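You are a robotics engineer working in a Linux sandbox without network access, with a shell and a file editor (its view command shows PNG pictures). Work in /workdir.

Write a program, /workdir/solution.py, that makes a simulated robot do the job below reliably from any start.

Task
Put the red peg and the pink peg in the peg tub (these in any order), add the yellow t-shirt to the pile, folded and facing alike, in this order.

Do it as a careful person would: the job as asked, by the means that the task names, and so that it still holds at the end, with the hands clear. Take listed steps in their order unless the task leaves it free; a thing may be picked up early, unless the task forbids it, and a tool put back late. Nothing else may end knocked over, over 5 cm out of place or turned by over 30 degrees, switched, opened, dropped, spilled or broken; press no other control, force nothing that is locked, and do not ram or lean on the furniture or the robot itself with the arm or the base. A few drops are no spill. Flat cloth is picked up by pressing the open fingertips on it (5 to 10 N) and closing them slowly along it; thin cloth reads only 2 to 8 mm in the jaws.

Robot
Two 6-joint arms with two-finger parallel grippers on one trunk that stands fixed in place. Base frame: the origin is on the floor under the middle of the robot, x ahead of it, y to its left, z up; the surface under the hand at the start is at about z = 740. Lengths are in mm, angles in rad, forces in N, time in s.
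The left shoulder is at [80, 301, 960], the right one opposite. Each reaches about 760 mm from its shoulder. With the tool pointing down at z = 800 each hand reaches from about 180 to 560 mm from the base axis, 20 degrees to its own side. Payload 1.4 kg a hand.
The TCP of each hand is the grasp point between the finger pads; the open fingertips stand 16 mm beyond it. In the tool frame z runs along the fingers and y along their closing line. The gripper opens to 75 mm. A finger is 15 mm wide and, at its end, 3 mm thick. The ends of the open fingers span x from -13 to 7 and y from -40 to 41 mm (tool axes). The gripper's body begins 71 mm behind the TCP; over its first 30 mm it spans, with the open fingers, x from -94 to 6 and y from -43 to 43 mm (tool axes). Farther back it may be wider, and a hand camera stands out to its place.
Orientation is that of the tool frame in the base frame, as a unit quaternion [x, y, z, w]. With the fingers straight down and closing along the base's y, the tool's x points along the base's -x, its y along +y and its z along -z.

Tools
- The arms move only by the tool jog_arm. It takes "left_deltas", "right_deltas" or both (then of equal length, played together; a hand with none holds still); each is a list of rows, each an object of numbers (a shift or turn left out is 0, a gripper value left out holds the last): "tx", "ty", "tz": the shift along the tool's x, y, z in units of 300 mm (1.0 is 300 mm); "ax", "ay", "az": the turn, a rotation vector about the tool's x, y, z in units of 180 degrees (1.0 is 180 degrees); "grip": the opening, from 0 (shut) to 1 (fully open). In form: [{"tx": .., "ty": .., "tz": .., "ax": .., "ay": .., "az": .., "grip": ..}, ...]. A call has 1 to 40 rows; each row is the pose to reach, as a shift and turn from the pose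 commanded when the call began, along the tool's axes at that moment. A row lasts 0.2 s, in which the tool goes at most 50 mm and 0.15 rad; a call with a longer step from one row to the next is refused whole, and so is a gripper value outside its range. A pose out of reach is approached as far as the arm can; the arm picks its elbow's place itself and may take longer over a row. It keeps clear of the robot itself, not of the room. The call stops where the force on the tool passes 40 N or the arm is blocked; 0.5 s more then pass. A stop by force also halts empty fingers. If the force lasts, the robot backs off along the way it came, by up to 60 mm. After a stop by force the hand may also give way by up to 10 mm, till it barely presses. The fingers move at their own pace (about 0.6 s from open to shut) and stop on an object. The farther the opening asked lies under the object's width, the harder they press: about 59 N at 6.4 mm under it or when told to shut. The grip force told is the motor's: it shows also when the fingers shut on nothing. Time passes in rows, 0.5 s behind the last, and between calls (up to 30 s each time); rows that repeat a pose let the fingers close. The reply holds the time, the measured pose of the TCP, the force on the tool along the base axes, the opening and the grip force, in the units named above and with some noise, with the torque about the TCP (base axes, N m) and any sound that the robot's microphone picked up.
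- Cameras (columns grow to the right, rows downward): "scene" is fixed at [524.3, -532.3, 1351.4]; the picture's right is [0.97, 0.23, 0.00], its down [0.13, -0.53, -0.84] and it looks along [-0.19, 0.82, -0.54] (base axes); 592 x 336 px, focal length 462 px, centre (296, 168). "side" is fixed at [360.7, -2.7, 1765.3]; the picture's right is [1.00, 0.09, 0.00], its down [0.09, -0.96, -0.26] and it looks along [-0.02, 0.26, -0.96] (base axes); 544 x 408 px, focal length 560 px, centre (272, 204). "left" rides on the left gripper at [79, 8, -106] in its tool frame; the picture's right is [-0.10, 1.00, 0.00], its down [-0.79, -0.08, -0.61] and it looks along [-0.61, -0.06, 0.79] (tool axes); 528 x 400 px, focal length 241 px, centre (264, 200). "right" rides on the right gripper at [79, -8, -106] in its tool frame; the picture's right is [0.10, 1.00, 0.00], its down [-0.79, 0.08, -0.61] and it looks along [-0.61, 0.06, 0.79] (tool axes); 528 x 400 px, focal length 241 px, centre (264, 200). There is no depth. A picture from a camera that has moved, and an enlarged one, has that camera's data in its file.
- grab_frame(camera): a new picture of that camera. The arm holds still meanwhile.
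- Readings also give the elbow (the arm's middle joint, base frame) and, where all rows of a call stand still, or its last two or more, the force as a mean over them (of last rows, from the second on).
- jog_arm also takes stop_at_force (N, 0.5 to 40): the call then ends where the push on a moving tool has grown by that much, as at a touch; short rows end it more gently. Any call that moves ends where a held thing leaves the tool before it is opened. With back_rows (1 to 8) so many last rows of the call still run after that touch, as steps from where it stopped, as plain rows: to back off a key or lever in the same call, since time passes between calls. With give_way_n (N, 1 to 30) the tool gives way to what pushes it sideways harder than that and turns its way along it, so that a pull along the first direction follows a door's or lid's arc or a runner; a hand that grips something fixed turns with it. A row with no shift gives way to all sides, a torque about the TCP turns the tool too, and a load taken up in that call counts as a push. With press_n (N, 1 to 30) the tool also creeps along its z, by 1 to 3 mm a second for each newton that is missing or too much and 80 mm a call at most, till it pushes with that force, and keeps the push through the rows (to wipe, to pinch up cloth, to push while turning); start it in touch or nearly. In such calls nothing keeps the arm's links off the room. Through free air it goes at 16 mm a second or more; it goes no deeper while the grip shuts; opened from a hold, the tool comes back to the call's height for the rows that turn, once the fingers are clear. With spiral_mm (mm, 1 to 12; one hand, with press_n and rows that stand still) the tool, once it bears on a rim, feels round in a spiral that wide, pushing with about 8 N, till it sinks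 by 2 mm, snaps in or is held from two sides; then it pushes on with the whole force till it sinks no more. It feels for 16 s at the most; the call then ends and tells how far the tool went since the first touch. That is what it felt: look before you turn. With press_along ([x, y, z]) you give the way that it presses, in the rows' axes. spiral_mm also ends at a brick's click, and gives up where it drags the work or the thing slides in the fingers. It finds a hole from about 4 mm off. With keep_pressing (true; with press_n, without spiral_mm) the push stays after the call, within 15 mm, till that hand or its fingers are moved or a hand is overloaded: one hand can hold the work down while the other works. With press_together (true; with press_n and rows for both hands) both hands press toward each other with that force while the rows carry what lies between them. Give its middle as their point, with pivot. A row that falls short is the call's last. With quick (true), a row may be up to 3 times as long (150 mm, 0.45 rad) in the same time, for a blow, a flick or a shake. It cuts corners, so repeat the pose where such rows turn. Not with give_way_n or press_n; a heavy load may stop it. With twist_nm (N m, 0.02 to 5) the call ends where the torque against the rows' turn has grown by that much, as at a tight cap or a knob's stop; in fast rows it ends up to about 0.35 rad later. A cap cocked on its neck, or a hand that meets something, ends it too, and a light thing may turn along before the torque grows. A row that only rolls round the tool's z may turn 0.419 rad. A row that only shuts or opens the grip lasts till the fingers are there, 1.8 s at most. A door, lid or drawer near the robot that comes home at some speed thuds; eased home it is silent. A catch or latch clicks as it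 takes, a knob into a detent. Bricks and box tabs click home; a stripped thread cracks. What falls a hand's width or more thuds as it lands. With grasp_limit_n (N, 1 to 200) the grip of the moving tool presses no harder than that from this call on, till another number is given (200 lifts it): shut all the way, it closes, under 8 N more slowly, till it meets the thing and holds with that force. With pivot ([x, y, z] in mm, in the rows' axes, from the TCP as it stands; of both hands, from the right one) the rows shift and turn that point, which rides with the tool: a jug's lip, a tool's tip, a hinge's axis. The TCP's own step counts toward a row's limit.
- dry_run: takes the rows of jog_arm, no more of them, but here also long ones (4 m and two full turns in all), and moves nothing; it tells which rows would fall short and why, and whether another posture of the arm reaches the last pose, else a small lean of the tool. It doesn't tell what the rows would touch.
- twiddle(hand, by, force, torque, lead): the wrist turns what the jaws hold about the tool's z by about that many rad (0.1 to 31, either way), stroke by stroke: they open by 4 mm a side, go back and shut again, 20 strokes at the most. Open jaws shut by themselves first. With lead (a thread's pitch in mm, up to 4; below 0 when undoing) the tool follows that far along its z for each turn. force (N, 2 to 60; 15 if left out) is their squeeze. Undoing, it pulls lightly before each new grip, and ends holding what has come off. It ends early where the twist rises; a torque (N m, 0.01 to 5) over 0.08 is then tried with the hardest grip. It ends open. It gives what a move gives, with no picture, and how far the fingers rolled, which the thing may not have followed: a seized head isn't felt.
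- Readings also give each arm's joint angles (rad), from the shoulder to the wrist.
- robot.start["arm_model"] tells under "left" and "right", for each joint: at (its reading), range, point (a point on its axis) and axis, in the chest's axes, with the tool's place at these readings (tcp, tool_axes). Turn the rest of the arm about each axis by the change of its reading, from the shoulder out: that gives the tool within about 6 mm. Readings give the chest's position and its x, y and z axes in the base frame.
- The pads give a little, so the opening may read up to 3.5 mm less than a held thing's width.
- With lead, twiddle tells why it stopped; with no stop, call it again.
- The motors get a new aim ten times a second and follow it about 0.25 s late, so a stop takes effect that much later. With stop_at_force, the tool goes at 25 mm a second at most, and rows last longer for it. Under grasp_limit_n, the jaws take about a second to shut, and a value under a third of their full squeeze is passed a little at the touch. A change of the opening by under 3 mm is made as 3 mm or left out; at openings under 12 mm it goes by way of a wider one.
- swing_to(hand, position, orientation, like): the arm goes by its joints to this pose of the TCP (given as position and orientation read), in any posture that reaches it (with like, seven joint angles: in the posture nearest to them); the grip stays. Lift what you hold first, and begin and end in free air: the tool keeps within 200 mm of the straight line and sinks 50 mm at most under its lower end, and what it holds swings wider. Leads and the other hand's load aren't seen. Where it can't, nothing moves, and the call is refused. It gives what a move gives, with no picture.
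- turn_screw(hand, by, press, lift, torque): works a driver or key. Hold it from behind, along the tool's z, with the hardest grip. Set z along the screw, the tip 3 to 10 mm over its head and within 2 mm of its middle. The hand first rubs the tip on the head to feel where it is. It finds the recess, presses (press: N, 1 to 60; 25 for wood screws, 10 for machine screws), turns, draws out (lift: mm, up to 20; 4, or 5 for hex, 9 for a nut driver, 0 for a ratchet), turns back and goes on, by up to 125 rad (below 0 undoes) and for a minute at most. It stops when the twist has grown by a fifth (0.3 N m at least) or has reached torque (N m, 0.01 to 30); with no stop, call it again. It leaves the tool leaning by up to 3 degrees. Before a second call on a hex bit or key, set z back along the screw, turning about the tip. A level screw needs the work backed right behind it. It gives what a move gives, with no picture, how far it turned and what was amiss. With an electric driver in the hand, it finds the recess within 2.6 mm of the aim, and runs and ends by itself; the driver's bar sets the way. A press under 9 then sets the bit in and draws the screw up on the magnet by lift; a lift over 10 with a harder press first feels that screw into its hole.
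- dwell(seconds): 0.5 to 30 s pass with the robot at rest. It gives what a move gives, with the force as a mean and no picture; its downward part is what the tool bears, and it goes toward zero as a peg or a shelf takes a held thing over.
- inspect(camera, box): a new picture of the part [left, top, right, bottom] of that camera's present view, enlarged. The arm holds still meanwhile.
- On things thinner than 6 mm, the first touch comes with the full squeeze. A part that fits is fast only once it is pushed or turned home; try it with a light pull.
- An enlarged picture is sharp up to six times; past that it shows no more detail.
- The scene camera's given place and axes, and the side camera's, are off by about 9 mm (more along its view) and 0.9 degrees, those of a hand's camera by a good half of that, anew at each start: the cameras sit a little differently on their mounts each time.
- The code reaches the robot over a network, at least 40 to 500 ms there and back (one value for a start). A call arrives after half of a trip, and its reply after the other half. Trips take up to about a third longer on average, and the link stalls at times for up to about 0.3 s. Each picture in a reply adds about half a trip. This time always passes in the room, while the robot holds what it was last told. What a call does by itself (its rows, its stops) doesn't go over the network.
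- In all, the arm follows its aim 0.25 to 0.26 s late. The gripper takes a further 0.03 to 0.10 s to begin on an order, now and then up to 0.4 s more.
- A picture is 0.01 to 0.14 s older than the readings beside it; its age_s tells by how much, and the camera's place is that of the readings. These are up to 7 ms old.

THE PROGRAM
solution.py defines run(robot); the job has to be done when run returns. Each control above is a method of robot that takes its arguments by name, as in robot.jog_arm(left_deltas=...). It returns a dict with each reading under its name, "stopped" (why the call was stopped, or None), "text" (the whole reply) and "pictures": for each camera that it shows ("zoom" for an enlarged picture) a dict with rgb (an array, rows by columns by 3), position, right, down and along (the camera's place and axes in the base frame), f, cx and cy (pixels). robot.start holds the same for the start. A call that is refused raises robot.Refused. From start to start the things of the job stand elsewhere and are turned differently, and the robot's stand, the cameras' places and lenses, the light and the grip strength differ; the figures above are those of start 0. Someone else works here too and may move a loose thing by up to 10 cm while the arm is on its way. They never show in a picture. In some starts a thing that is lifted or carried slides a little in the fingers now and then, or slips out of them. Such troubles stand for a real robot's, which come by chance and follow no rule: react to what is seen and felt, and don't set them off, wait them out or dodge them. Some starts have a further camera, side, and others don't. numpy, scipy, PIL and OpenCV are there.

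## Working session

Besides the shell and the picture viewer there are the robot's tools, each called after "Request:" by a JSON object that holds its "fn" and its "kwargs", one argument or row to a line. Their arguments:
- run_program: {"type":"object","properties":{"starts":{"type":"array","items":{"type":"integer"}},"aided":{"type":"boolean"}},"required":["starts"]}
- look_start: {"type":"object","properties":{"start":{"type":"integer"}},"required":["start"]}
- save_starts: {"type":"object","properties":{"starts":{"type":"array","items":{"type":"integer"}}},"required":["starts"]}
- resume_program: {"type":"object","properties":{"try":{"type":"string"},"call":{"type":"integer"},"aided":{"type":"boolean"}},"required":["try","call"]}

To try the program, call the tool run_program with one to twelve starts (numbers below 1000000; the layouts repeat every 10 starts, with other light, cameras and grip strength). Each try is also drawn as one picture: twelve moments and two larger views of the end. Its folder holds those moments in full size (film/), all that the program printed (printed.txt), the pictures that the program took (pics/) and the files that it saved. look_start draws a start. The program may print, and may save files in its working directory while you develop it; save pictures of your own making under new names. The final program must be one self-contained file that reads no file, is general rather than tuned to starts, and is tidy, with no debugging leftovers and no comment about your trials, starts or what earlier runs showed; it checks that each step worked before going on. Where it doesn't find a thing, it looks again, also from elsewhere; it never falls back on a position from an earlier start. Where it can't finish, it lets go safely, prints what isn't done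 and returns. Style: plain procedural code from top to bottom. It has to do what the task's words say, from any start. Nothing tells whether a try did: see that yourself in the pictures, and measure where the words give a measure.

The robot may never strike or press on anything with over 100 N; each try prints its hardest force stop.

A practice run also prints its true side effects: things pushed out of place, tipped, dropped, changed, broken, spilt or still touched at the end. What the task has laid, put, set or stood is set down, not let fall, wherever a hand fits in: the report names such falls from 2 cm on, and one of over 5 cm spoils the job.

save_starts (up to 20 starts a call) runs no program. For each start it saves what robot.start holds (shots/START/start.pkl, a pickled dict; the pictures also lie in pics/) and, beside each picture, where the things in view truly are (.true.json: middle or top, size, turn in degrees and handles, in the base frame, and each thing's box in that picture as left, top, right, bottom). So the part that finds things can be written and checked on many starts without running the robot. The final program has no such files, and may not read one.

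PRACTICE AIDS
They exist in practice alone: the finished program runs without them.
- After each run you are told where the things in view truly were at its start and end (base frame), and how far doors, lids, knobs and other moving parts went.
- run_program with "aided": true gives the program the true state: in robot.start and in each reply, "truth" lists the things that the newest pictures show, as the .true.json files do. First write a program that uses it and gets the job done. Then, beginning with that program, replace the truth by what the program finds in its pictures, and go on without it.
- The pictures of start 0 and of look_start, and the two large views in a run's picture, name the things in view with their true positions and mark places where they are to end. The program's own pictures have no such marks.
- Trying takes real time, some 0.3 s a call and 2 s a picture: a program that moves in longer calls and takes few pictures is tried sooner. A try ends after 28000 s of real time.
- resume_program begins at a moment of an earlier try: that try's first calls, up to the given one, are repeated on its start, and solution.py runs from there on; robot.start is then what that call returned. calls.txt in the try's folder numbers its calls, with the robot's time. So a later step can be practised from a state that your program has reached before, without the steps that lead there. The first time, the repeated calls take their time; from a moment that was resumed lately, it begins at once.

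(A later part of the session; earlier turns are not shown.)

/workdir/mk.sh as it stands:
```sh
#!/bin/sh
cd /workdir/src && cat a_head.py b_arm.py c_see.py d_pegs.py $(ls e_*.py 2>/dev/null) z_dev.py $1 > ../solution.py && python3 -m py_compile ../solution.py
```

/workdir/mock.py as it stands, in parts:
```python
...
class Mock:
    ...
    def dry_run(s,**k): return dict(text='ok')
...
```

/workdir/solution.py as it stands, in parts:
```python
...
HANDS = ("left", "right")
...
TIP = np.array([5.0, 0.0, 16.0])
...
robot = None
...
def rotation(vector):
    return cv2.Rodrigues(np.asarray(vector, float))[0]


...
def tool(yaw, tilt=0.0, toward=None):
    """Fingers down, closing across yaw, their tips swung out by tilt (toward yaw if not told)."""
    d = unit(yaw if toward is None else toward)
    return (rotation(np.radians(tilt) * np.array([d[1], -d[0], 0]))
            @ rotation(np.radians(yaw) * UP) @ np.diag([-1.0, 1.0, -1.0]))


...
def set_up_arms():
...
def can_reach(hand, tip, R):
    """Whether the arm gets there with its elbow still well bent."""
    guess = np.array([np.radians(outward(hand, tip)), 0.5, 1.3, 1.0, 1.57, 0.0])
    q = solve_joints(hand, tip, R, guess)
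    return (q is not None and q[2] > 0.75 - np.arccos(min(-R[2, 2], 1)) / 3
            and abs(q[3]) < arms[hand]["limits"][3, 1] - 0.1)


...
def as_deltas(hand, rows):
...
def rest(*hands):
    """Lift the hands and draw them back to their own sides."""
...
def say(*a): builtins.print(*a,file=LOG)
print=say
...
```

View /workdir/v/p.png

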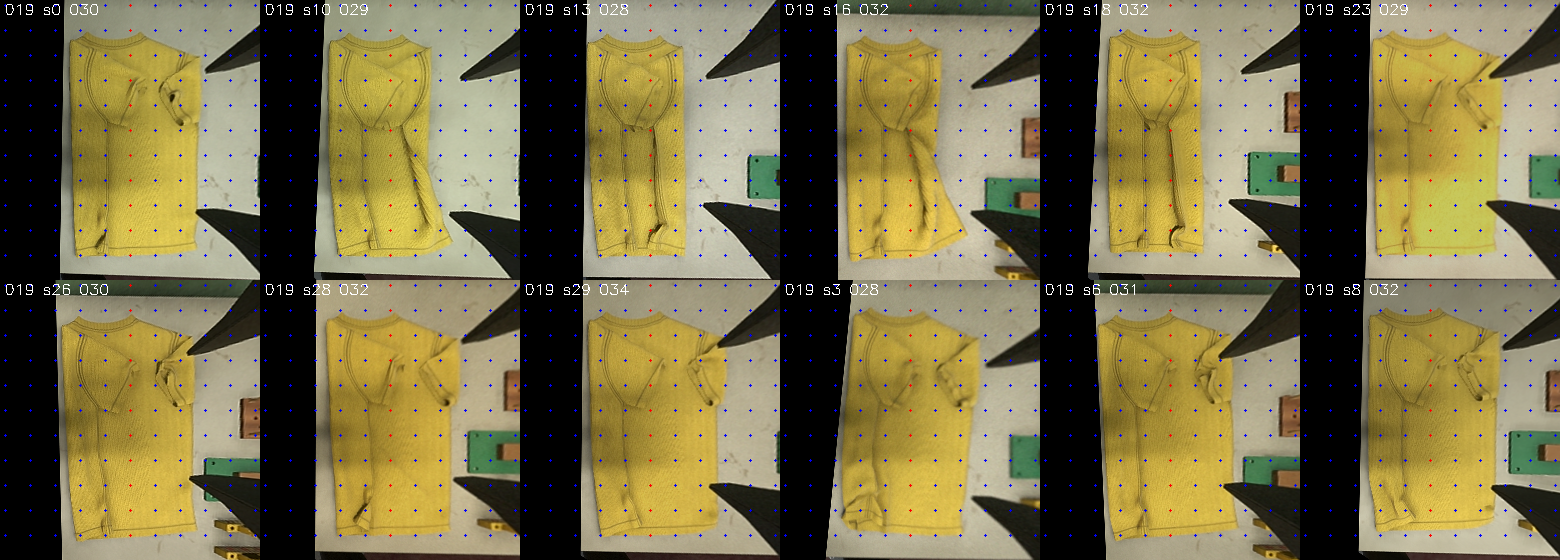

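```bash
cd /workdir; cat > src/x7.py <<'E'
import re
def rolled(R,roll):
    return R@rotation(np.radians([roll,0,0]))
def spacing(pr,Rr,Rl,dy=0):
    """least x spacing of the tips that the dry run allows"""
    def row(h,p,R,w=36): return dict(sent=(p-R@TIP,R),opening=w)
    ds=[260,220,190,170,150,130,110,90]
    rows={'right':[row('right',pr+[0,-100,60],Rr)]+[row('right',pr,Rr) for d in ds],'left':[row('left',pr+[200,150,40],Rl)]+[row('left',pr+[d,dy,0],Rl) for d in ds]}
    try: t=robot.dry_run(**{h+'_deltas':as_deltas(h,rows[h]) for h in HANDS})['text']
    except Exception as e: return 'REF '+str(e)[:80]
    out=[]
    for h,rs,why in re.findall(r'(left|right) hand would fall short: row ([\d, ]+)\(row \d: ([^;]*);',t):
        rs=[int(a) for a in rs.replace(',',' ').split()]
        ok=[d for i,d in enumerate(ds) if i+2 not in rs]
        out.append(f"{h[0]}:{min(ok) if ok else 'none'}..{max(ok) if ok else ''} {why[-14:]}")
    return ' | '.join(out) or 'all ok'
def main():
    set_up_arms(); rest(*HANDS)
    p=np.array([318,110,744.])
    first=True
    for ry,rp in ((0,26),(20,30),(35,35),(52,30),(52,42),(65,42)):
        for ly in (-55,-30,0,25,45):
            for lp in (-10,0,16):
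                Rr=rolled(tool(ry,rp),-8); Rl=rolled(tool(ly,lp),-8)
                if first: say(Rr.round(2),Rl.round(2)); first=False
                say('R',ry,rp,'L',ly,lp,can_reach('left',p+[160,0,0],Rl),spacing(p,Rr,Rl))
E
./mk.sh x7.py; python3 - <<'E'
import sys,os; os.chdir('/tmp/w'); sys.path.insert(0,'/workdir')
import solution as S, numpy as np
print(S.rolled(S.tool(0),-8).round(2))
E
```

```text
[[-1.    0.    0.  ]
 [ 0.    0.99  0.14]
 [ 0.    0.14 -0.99]]
```

```bash
cd /workdir; sed -i 's/tool(ry,rp),-8)/tool(ry,rp),8)/; s/tool(ly,lp),-8)/tool(ly,lp),8)/' src/x7.py; ./mk.sh x7.py
```

```text
(no output)
```

Request:
{"fn": "run_program", "kwargs": {
  "starts": [0],
  "aided": true
}}

```text
start 0: the program ran to its end; ended at 19 s after 91 calls; force stops 0; side effects: none; picture: runs/020_start0/film.png
truly, at the start (base frame, mm): red peg middle [286.0, 262.0, 748.0], turned -32.0 degrees; peg tub middle [622.0, 402.0, 757.0], turned -75.0 degrees; pink peg middle [454.0, 266.0, 748.0], turned -16.0 degrees; yellow t-shirt middle [491.0, 50.0, 742.0], its own corners (two of the hem, then the upper outer ends) [[259.0, -117.0, 742.0], [260.0, 216.0, 742.0], [606.0, 302.0, 743.0], [606.0, -203.0, 743.0]], the middle of its top edge [694.0, 50.0, 742.0], 100% lying open; folded blue t-shirt middle [376.0, 452.0, 771.0], turned -88.0 degrees; folded white t-shirt middle [374.0, 456.0, 750.0], turned -91.0 degrees; side panel middle [285.0, -345.0, 768.0], turned -90.0 degrees; side panel middle [337.0, -345.0, 768.0], turned -90.0 degrees; green roof middle [425.0, -341.0, 750.0], turned -90.0 degrees
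truly, at the end (base frame, mm): red peg middle [286.0, 262.0, 748.0], turned -32.0 degrees; peg tub middle [622.0, 402.0, 757.0], turned -75.0 degrees; pink peg middle [454.0, 266.0, 748.0], turned -16.0 degrees; yellow t-shirt middle [491.0, 50.0, 742.0], its own corners (two of the hem, then the upper outer ends) [[259.0, -117.0, 742.0], [260.0, 216.0, 742.0], [606.0, 302.0, 743.0], [606.0, -203.0, 743.0]], the middle of its top edge [694.0, 50.0, 742.0], 100% lying open; side panel middle [285.0, -345.0, 768.0], turned -90.0 degrees; side panel middle [337.0, -345.0, 768.0], turned -90.0 degrees; folded blue t-shirt middle [376.0, 452.0, 771.0], turned -88.0 degrees; folded white t-shirt middle [374.0, 456.0, 750.0], turned -91.0 degrees; long bench middle [295.0, -500.0, 749.0], turned -90.0 degrees; green roof middle [425.0, -341.0, 750.0], turned -90.0 degrees; long bench middle [295.0, -615.0, 749.0], turned -90.0 degrees; floor board middle [548.0, -445.0, 779.0], turned -90.0 degrees; driver seat middle [295.0, -710.0, 757.0], turned -90.0 degrees
```

```bash
cd /workdir; grep "^R" runs/020_start0/log.txt | sed 's/the other arm/OA/g'; tail -3 runs/020_start0/log.txt
```

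```text
R 0 26 L -55 -10 False l:none..  the shoulder)
R 0 26 L -55 0 True l:90..170  the shoulder) | r:90..220  OA
R 0 26 L -55 16 True l:90..190  OA
R 0 26 L -30 -10 False l:none..  the shoulder)
R 0 26 L -30 0 True l:90..170  the shoulder) | r:90..190  OA
R 0 26 L -30 16 True l:90..220  OA
R 0 26 L 0 -10 False l:90..130  the shoulder)
R 0 26 L 0 0 True l:90..170 m this posture | r:90..190  OA
R 0 26 L 0 16 True all ok
R 0 26 L 25 -10 True l:90..170  the shoulder)
R 0 26 L 25 0 True l:90..190 m this posture | r:90..190  OA
R 0 26 L 25 16 True all ok
R 0 26 L 45 -10 True l:90..220 m this posture | r:90..220  OA
R 0 26 L 45 0 True l:90..220  OA
R 0 26 L 45 16 True all ok
R 20 30 L -55 -10 False l:90..90  the shoulder)
R 20 30 L -55 0 True l:90..150  the shoulder)
R 20 30 L -55 16 True l:90..220 m this posture | r:90..220  OA
R 20 30 L -30 -10 False l:90..110  the shoulder)
R 20 30 L -30 0 True l:90..150  the shoulder)
R 20 30 L -30 16 True l:90..220  OA | r:90..220  OA
R 20 30 L 0 -10 False l:90..130  the shoulder)
R 20 30 L 0 0 True l:90..190 m this posture
R 20 30 L 0 16 True all ok
R 20 30 L 25 -10 True l:90..190  the shoulder)
R 20 30 L 25 0 True l:90..220 m this posture
R 20 30 L 25 16 True all ok
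R 20 30 L 45 -10 True l:90..220 m this posture
R 20 30 L 45 0 True l:90..220  OA | r:90..220  OA
R 20 30 L 45 16 True all ok
R 35 35 L -55 -10 False l:90..110  the shoulder)
R 35 35 L -55 0 True l:90..150  the shoulder)
R 35 35 L -55 16 True l:90..220 m this posture
R 35 35 L -30 -10 False l:90..110  the shoulder)
R 35 35 L -30 0 True l:90..170  the shoulder)
R 35 35 L -30 16 True all ok
R 35 35 L 0 -10 False l:90..150  the shoulder)
R 35 35 L 0 0 True l:90..190 m this posture
R 35 35 L 0 16 True all ok
R 35 35 L 25 -10 True l:90..190  the shoulder)
R 35 35 L 25 0 True l:90..220 m this posture
R 35 35 L 25 16 True all ok
R 35 35 L 45 -10 True l:90..220 m this posture
R 35 35 L 45 0 True l:90..220 m this posture
R 35 35 L 45 16 True all ok
R 52 30 L -55 -10 False l:90..110  the shoulder)
R 52 30 L -55 0 True l:90..150  the shoulder)
R 52 30 L -55 16 True l:90..220 m this posture
R 52 30 L -30 -10 False l:90..110  the shoulder)
R 52 30 L -30 0 True l:90..170  the shoulder)
R 52 30 L -30 16 True all ok
R 52 30 L 0 -10 False l:90..150  the shoulder)
R 52 30 L 0 0 True l:90..190 m this posture
R 52 30 L 0 16 True all ok
R 52 30 L 25 -10 True l:90..190  the shoulder)
R 52 30 L 25 0 True l:90..220 m this posture
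R 52 30 L 25 16 True all ok
R 52 30 L 45 -10 True l:90..220 m this posture
R 52 30 L 45 0 True l:90..220 m this posture
R 52 30 L 45 16 True all ok
R 52 42 L -55 -10 False l:90..130  the shoulder)
R 52 42 L -55 0 True l:90..170  the shoulder)
R 52 42 L -55 16 True l:90..220 m this posture
R 52 42 L -30 -10 False l:90..130  the shoulder)
R 52 42 L -30 0 True l:90..170  the shoulder)
R 52 42 L -30 16 True all ok
R 52 42 L 0 -10 False l:90..150  the shoulder)
R 52 42 L 0 0 True l:90..190 m this posture
R 52 42 L 0 16 True all ok
R 52 42 L 25 -10 True l:90..190  the shoulder)
R 52 42 L 25 0 True l:90..220 m this posture
R 52 42 L 25 16 True all ok
R 52 42 L 45 -10 True l:90..220 m this posture
R 52 42 L 45 0 True l:90..220 m this posture
R 52 42 L 45 16 True all ok
R 65 42 L -55 -10 False l:90..130  the shoulder)
R 65 42 L -55 0 True l:90..170  the shoulder)
R 65 42 L -55 16 True l:90..220 m this posture
R 65 42 L -30 -10 False l:90..130  the shoulder)
R 65 42 L -30 0 True l:90..170  the shoulder)
R 65 42 L -30 16 True all ok
R 65 42 L 0 -10 False l:90..150  the shoulder)
R 65 42 L 0 0 True l:90..190 m this posture
R 65 42 L 0 16 True all ok
R 65 42 L 25 -10 True l:90..190  the shoulder)
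R 65 42 L 25 0 True l:90..220 m this posture
R 65 42 L 25 16 True all ok
R 65 42 L 45 -10 True l:90..220 m this posture
R 65 42 L 45 0 True l:90..220 m this posture
R 65 42 L 45 16 True all ok
R 65 42 L 45 -10 True l:90..220 m this posture
R 65 42 L 45 0 True l:90..220 m this posture
R 65 42 L 45 16 True all ok
```

```bash
cd /workdir; ls runs/020_start0; head -c 2500 runs/020_start0/calls.txt; echo; grep -h "dry" runs/019_start*/log.txt | head -5
```

```text
calls.txt
film
film.png
log.txt
pics
printed.txt
solution.py
1 2.6 s jog_arm
2 2.8 s dry_run
3 3.0 s dry_run
4 3.2 s dry_run
5 3.4 s dry_run
6 3.6 s dry_run
7 3.7 s dry_run
8 3.9 s dry_run
9 4.2 s dry_run
10 4.3 s dry_run
11 4.5 s dry_run
12 4.7 s dry_run
13 4.8 s dry_run
14 5.0 s dry_run
15 5.2 s dry_run
16 5.4 s dry_run
17 5.5 s dry_run
18 5.7 s dry_run
19 5.9 s dry_run
20 6.0 s dry_run
21 6.2 s dry_run
22 6.4 s dry_run
23 6.6 s dry_run
24 6.8 s dry_run
25 7.0 s dry_run
26 7.1 s dry_run
27 7.3 s dry_run
28 7.4 s dry_run
29 7.6 s dry_run
30 7.8 s dry_run
31 8.0 s dry_run
32 8.1 s dry_run
33 8.3 s dry_run
34 8.4 s dry_run
35 8.6 s dry_run
36 8.8 s dry_run
37 9.0 s dry_run
38 9.2 s dry_run
39 9.4 s dry_run
40 9.6 s dry_run
41 9.8 s dry_run
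42 10.0 s dry_run
43 10.2 s dry_run
44 10.4 s dry_run
45 10.6 s dry_run
46 10.7 s dry_run
47 10.9 s dry_run
48 11.1 s dry_run
49 11.2 s dry_run
50 11.4 s dry_run
51 11.6 s dry_run
52 11.8 s dry_run
53 11.9 s dry_run
54 12.1 s dry_run
55 12.3 s dry_run
56 12.5 s dry_run
57 12.6 s dry_run
58 12.8 s dry_run
59 13.0 s dry_run
60 13.2 s dry_run
61 13.4 s dry_run
62 13.6 s dry_run
63 13.7 s dry_run
64 13.9 s dry_run
65 14.1 s dry_run
66 14.3 s dry_run
67 14.4 s dry_run
68 14.6 s dry_run
69 14.7 s dry_run
70 14.9 s dry_run
71 15.1 s dry_run
72 15.2 s dry_run
73 15.4 s dry_run
74 15.6 s dry_run
75 15.8 s dry_run
76 15.9 s dry_run
77 16.1 s dry_run
78 16.3 s dry_run
79 16.5 s dry_run
80 16.7 s dry_run
81 16.9 s dry_run
82 17.1 s dry_run
83 17.3 s dry_run
84 17.5 s dry_run
85 17.7 s dry_run
86 17.9 s dry_run
87 18.0 s dry_run
88 18.2 s dry_run
89 18.4 s dry_run
90 18.5 s dry_run
91 18.7 s dry_run

  dry left hand would fall short: row 11, 12 (row 11: the arm would meet the robot's body; short by 23.0 mm and 0.017 rad; no clear posture reaches the last pose from here; it does with the tool turned by [-0.262, 0.419, -0.175] rad about the base axes)
  dry left hand would fall short: row 11, 12 (row 11: the arm would meet the robot's body; short by 3.0 mm and 0.0 rad; no clear posture reaches the last pose from here; it does with the tool turned by [-0.14, 0.209, -0.052] rad about the base axes)
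  dry left hand would fall short: row 9, 10 (row 9: the arm would meet the robot's body; short by 28.0 mm and 0.017 rad; no clear posture reaches the last pose from here; it does with the tool turned by [-0.262, 0.419, -0.175] rad about the base axes)
  dry left hand would fall short: row 7, 8 (row 7: the arm would meet the robot's body; short by 12.0 mm and 0.017 rad; no clear posture reaches the last pose from here; it does with the tool turned by [0.052, 0.262, -0.017] rad about the base axes)
  dry left hand would fall short: row 6 (row 6: the arm would meet the robot's body; short by 11.0 mm and 0.0 rad; no clear posture reaches the last pose from here; it does with the tool turned by [-0.157, 0.209, -0.035] rad about the base axes)
```

```bash
cd /workdir; cat > src/x7.py <<'E'
import re
def rolled(R,roll):
    return R@rotation(np.radians([roll,0,0]))
def spacing(pr,Rr,Rl,dy=0):
    def row(h,p,R,w=5): return dict(sent=(p-R@TIP,R),opening=w)
    ds=[200,170,150,130,110,90,70,50]
    rows={'right':[row('right',pr+[0,-100,60],Rr)]+[row('right',pr,Rr) for d in ds],'left':[row('left',pr+[160,150,40],Rl)]+[row('left',pr+[d,dy,0],Rl) for d in ds]}
    return robot.dry_run(**{h+'_deltas':as_deltas(h,rows[h]) for h in HANDS})['text'][:700]
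def main():
    set_up_arms(); rest(*HANDS)
    for p in (np.array([318,110,744.]),np.array([355,110,767.])):
      for Rr,Rl in ((tool(52,34,80),tool(-55,16)),(tool(52,30),tool(-55,16)),(tool(20,30),tool(0,16)),(tool(35,35),tool(25,16)),(tool(0,0),tool(0,16))):
        say(p,spacing(p,Rr,Rl))
E
./mk.sh x7.py
```

```text
(no output)
```

Request:
{"fn": "run_program", "kwargs": {
  "starts": [0],
  "aided": true
}}

```text
start 0: the program ran to its end; ended at 4 s after 11 calls; force stops 0; side effects: none; picture: runs/021_start0/film.png
truly, at the start (base frame, mm): red peg middle [286.0, 262.0, 748.0], turned -32.0 degrees; peg tub middle [622.0, 402.0, 757.0], turned -75.0 degrees; pink peg middle [454.0, 266.0, 748.0], turned -16.0 degrees; yellow t-shirt middle [491.0, 50.0, 742.0], its own corners (two of the hem, then the upper outer ends) [[259.0, -117.0, 742.0], [260.0, 216.0, 742.0], [606.0, 302.0, 743.0], [606.0, -203.0, 743.0]], the middle of its top edge [694.0, 50.0, 742.0], 100% lying open; folded blue t-shirt middle [376.0, 452.0, 771.0], turned -88.0 degrees; folded white t-shirt middle [374.0, 456.0, 750.0], turned -91.0 degrees; side panel middle [285.0, -345.0, 768.0], turned -90.0 degrees; side panel middle [337.0, -345.0, 768.0], turned -90.0 degrees; green roof middle [425.0, -341.0, 750.0], turned -90.0 degrees
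truly, at the end (base frame, mm): red peg middle [286.0, 262.0, 748.0], turned -32.0 degrees; peg tub middle [622.0, 402.0, 757.0], turned -75.0 degrees; pink peg middle [454.0, 266.0, 748.0], turned -16.0 degrees; yellow t-shirt middle [491.0, 50.0, 742.0], its own corners (two of the hem, then the upper outer ends) [[259.0, -117.0, 742.0], [260.0, 216.0, 742.0], [606.0, 302.0, 743.0], [606.0, -203.0, 743.0]], the middle of its top edge [694.0, 50.0, 742.0], 100% lying open; side panel middle [285.0, -345.0, 768.0], turned -90.0 degrees; side panel middle [337.0, -345.0, 768.0], turned -90.0 degrees; folded blue t-shirt middle [376.0, 452.0, 771.0], turned -88.0 degrees; folded white t-shirt middle [374.0, 456.0, 750.0], turned -91.0 degrees; long bench middle [295.0, -500.0, 749.0], turned -90.0 degrees; green roof middle [425.0, -341.0, 750.0], turned -90.0 degrees; long bench middle [295.0, -615.0, 749.0], turned -90.0 degrees; floor board middle [548.0, -445.0, 779.0], turned -90.0 degrees; driver seat middle [295.0, -710.0, 757.0], turned -90.0 degrees
```

```bash
cd /workdir; cat runs/021_start0/log.txt | cut -c1-420
```

```text
  rest:352 t=2.6 r=3 |l [273 360 930] e[3 0 0] F[7 0 2] w75.0 |r [ 271 -363  930] e[ 1 -3  0] F[-7  2 -3] w75.0 
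[318. 110. 744.] left hand would fall short: row 6, 7, 8, 9 (row 6: the arm would meet the other arm; short by 19.0 mm and 0.0 rad; another posture of the arm reaches the last pose)
[318. 110. 744.] left hand would fall short: row 8, 9 (row 8: the arm would meet the other arm; short by 22.0 mm and 0.0 rad; another posture of the arm reaches the last pose)
[318. 110. 744.] left hand would fall short: row 9 (row 9: the arm would meet the other arm; short by 15.0 mm and 0.0 rad; another posture of the arm reaches the last pose)
[318. 110. 744.] left hand would fall short: row 9 (row 9: the arm would meet the other arm; short by 7.0 mm and 0.0 rad; another posture of the arm reaches the last pose)
[318. 110. 744.] left hand would fall short: row 3, 4, 5, 6, 7, 8, 9 (row 3: the arm would meet the other arm; short by 6.0 mm and 0.0 rad; another posture of the arm reaches the last pose)
[355. 110. 767.] left hand would fall short: row 6, 7, 8, 9 (row 6: the arm would meet the other arm; short by 19.0 mm and 0.0 rad; another posture of the arm reaches the last pose)
[355. 110. 767.] left hand would fall short: row 7, 8, 9 (row 7: the arm would meet the other arm; short by 6.0 mm and 0.0 rad; another posture of the arm reaches the last pose)
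[355. 110. 767.] left hand would fall short: row 8, 9 (row 8: the arm would meet the other arm; short by 7.0 mm and 0.0 rad; another posture of the arm reaches the last pose)
[355. 110. 767.] left hand would fall short: row 9 (row 9: the arm would meet the other arm; short by 13.0 mm and 0.0 rad; another posture of the arm reaches the last pose)
[355. 110. 767.] left hand would fall short: row 2, 3, 4, 5, 6, 7, 8, 9 (row 2: the arm would meet the other arm; short by 9.0 mm and 0.0 rad; another posture of the arm reaches the last pose)
right hand would fall short: row 2, 3 (row 2: the arm can't take that pose from this posture; short by 4.0 mm and 0.0 rad; no clear posture reaches the last pose from here; it does with the tool turned by [0.192, 0.192, 0.0] rad about the base axes)
```

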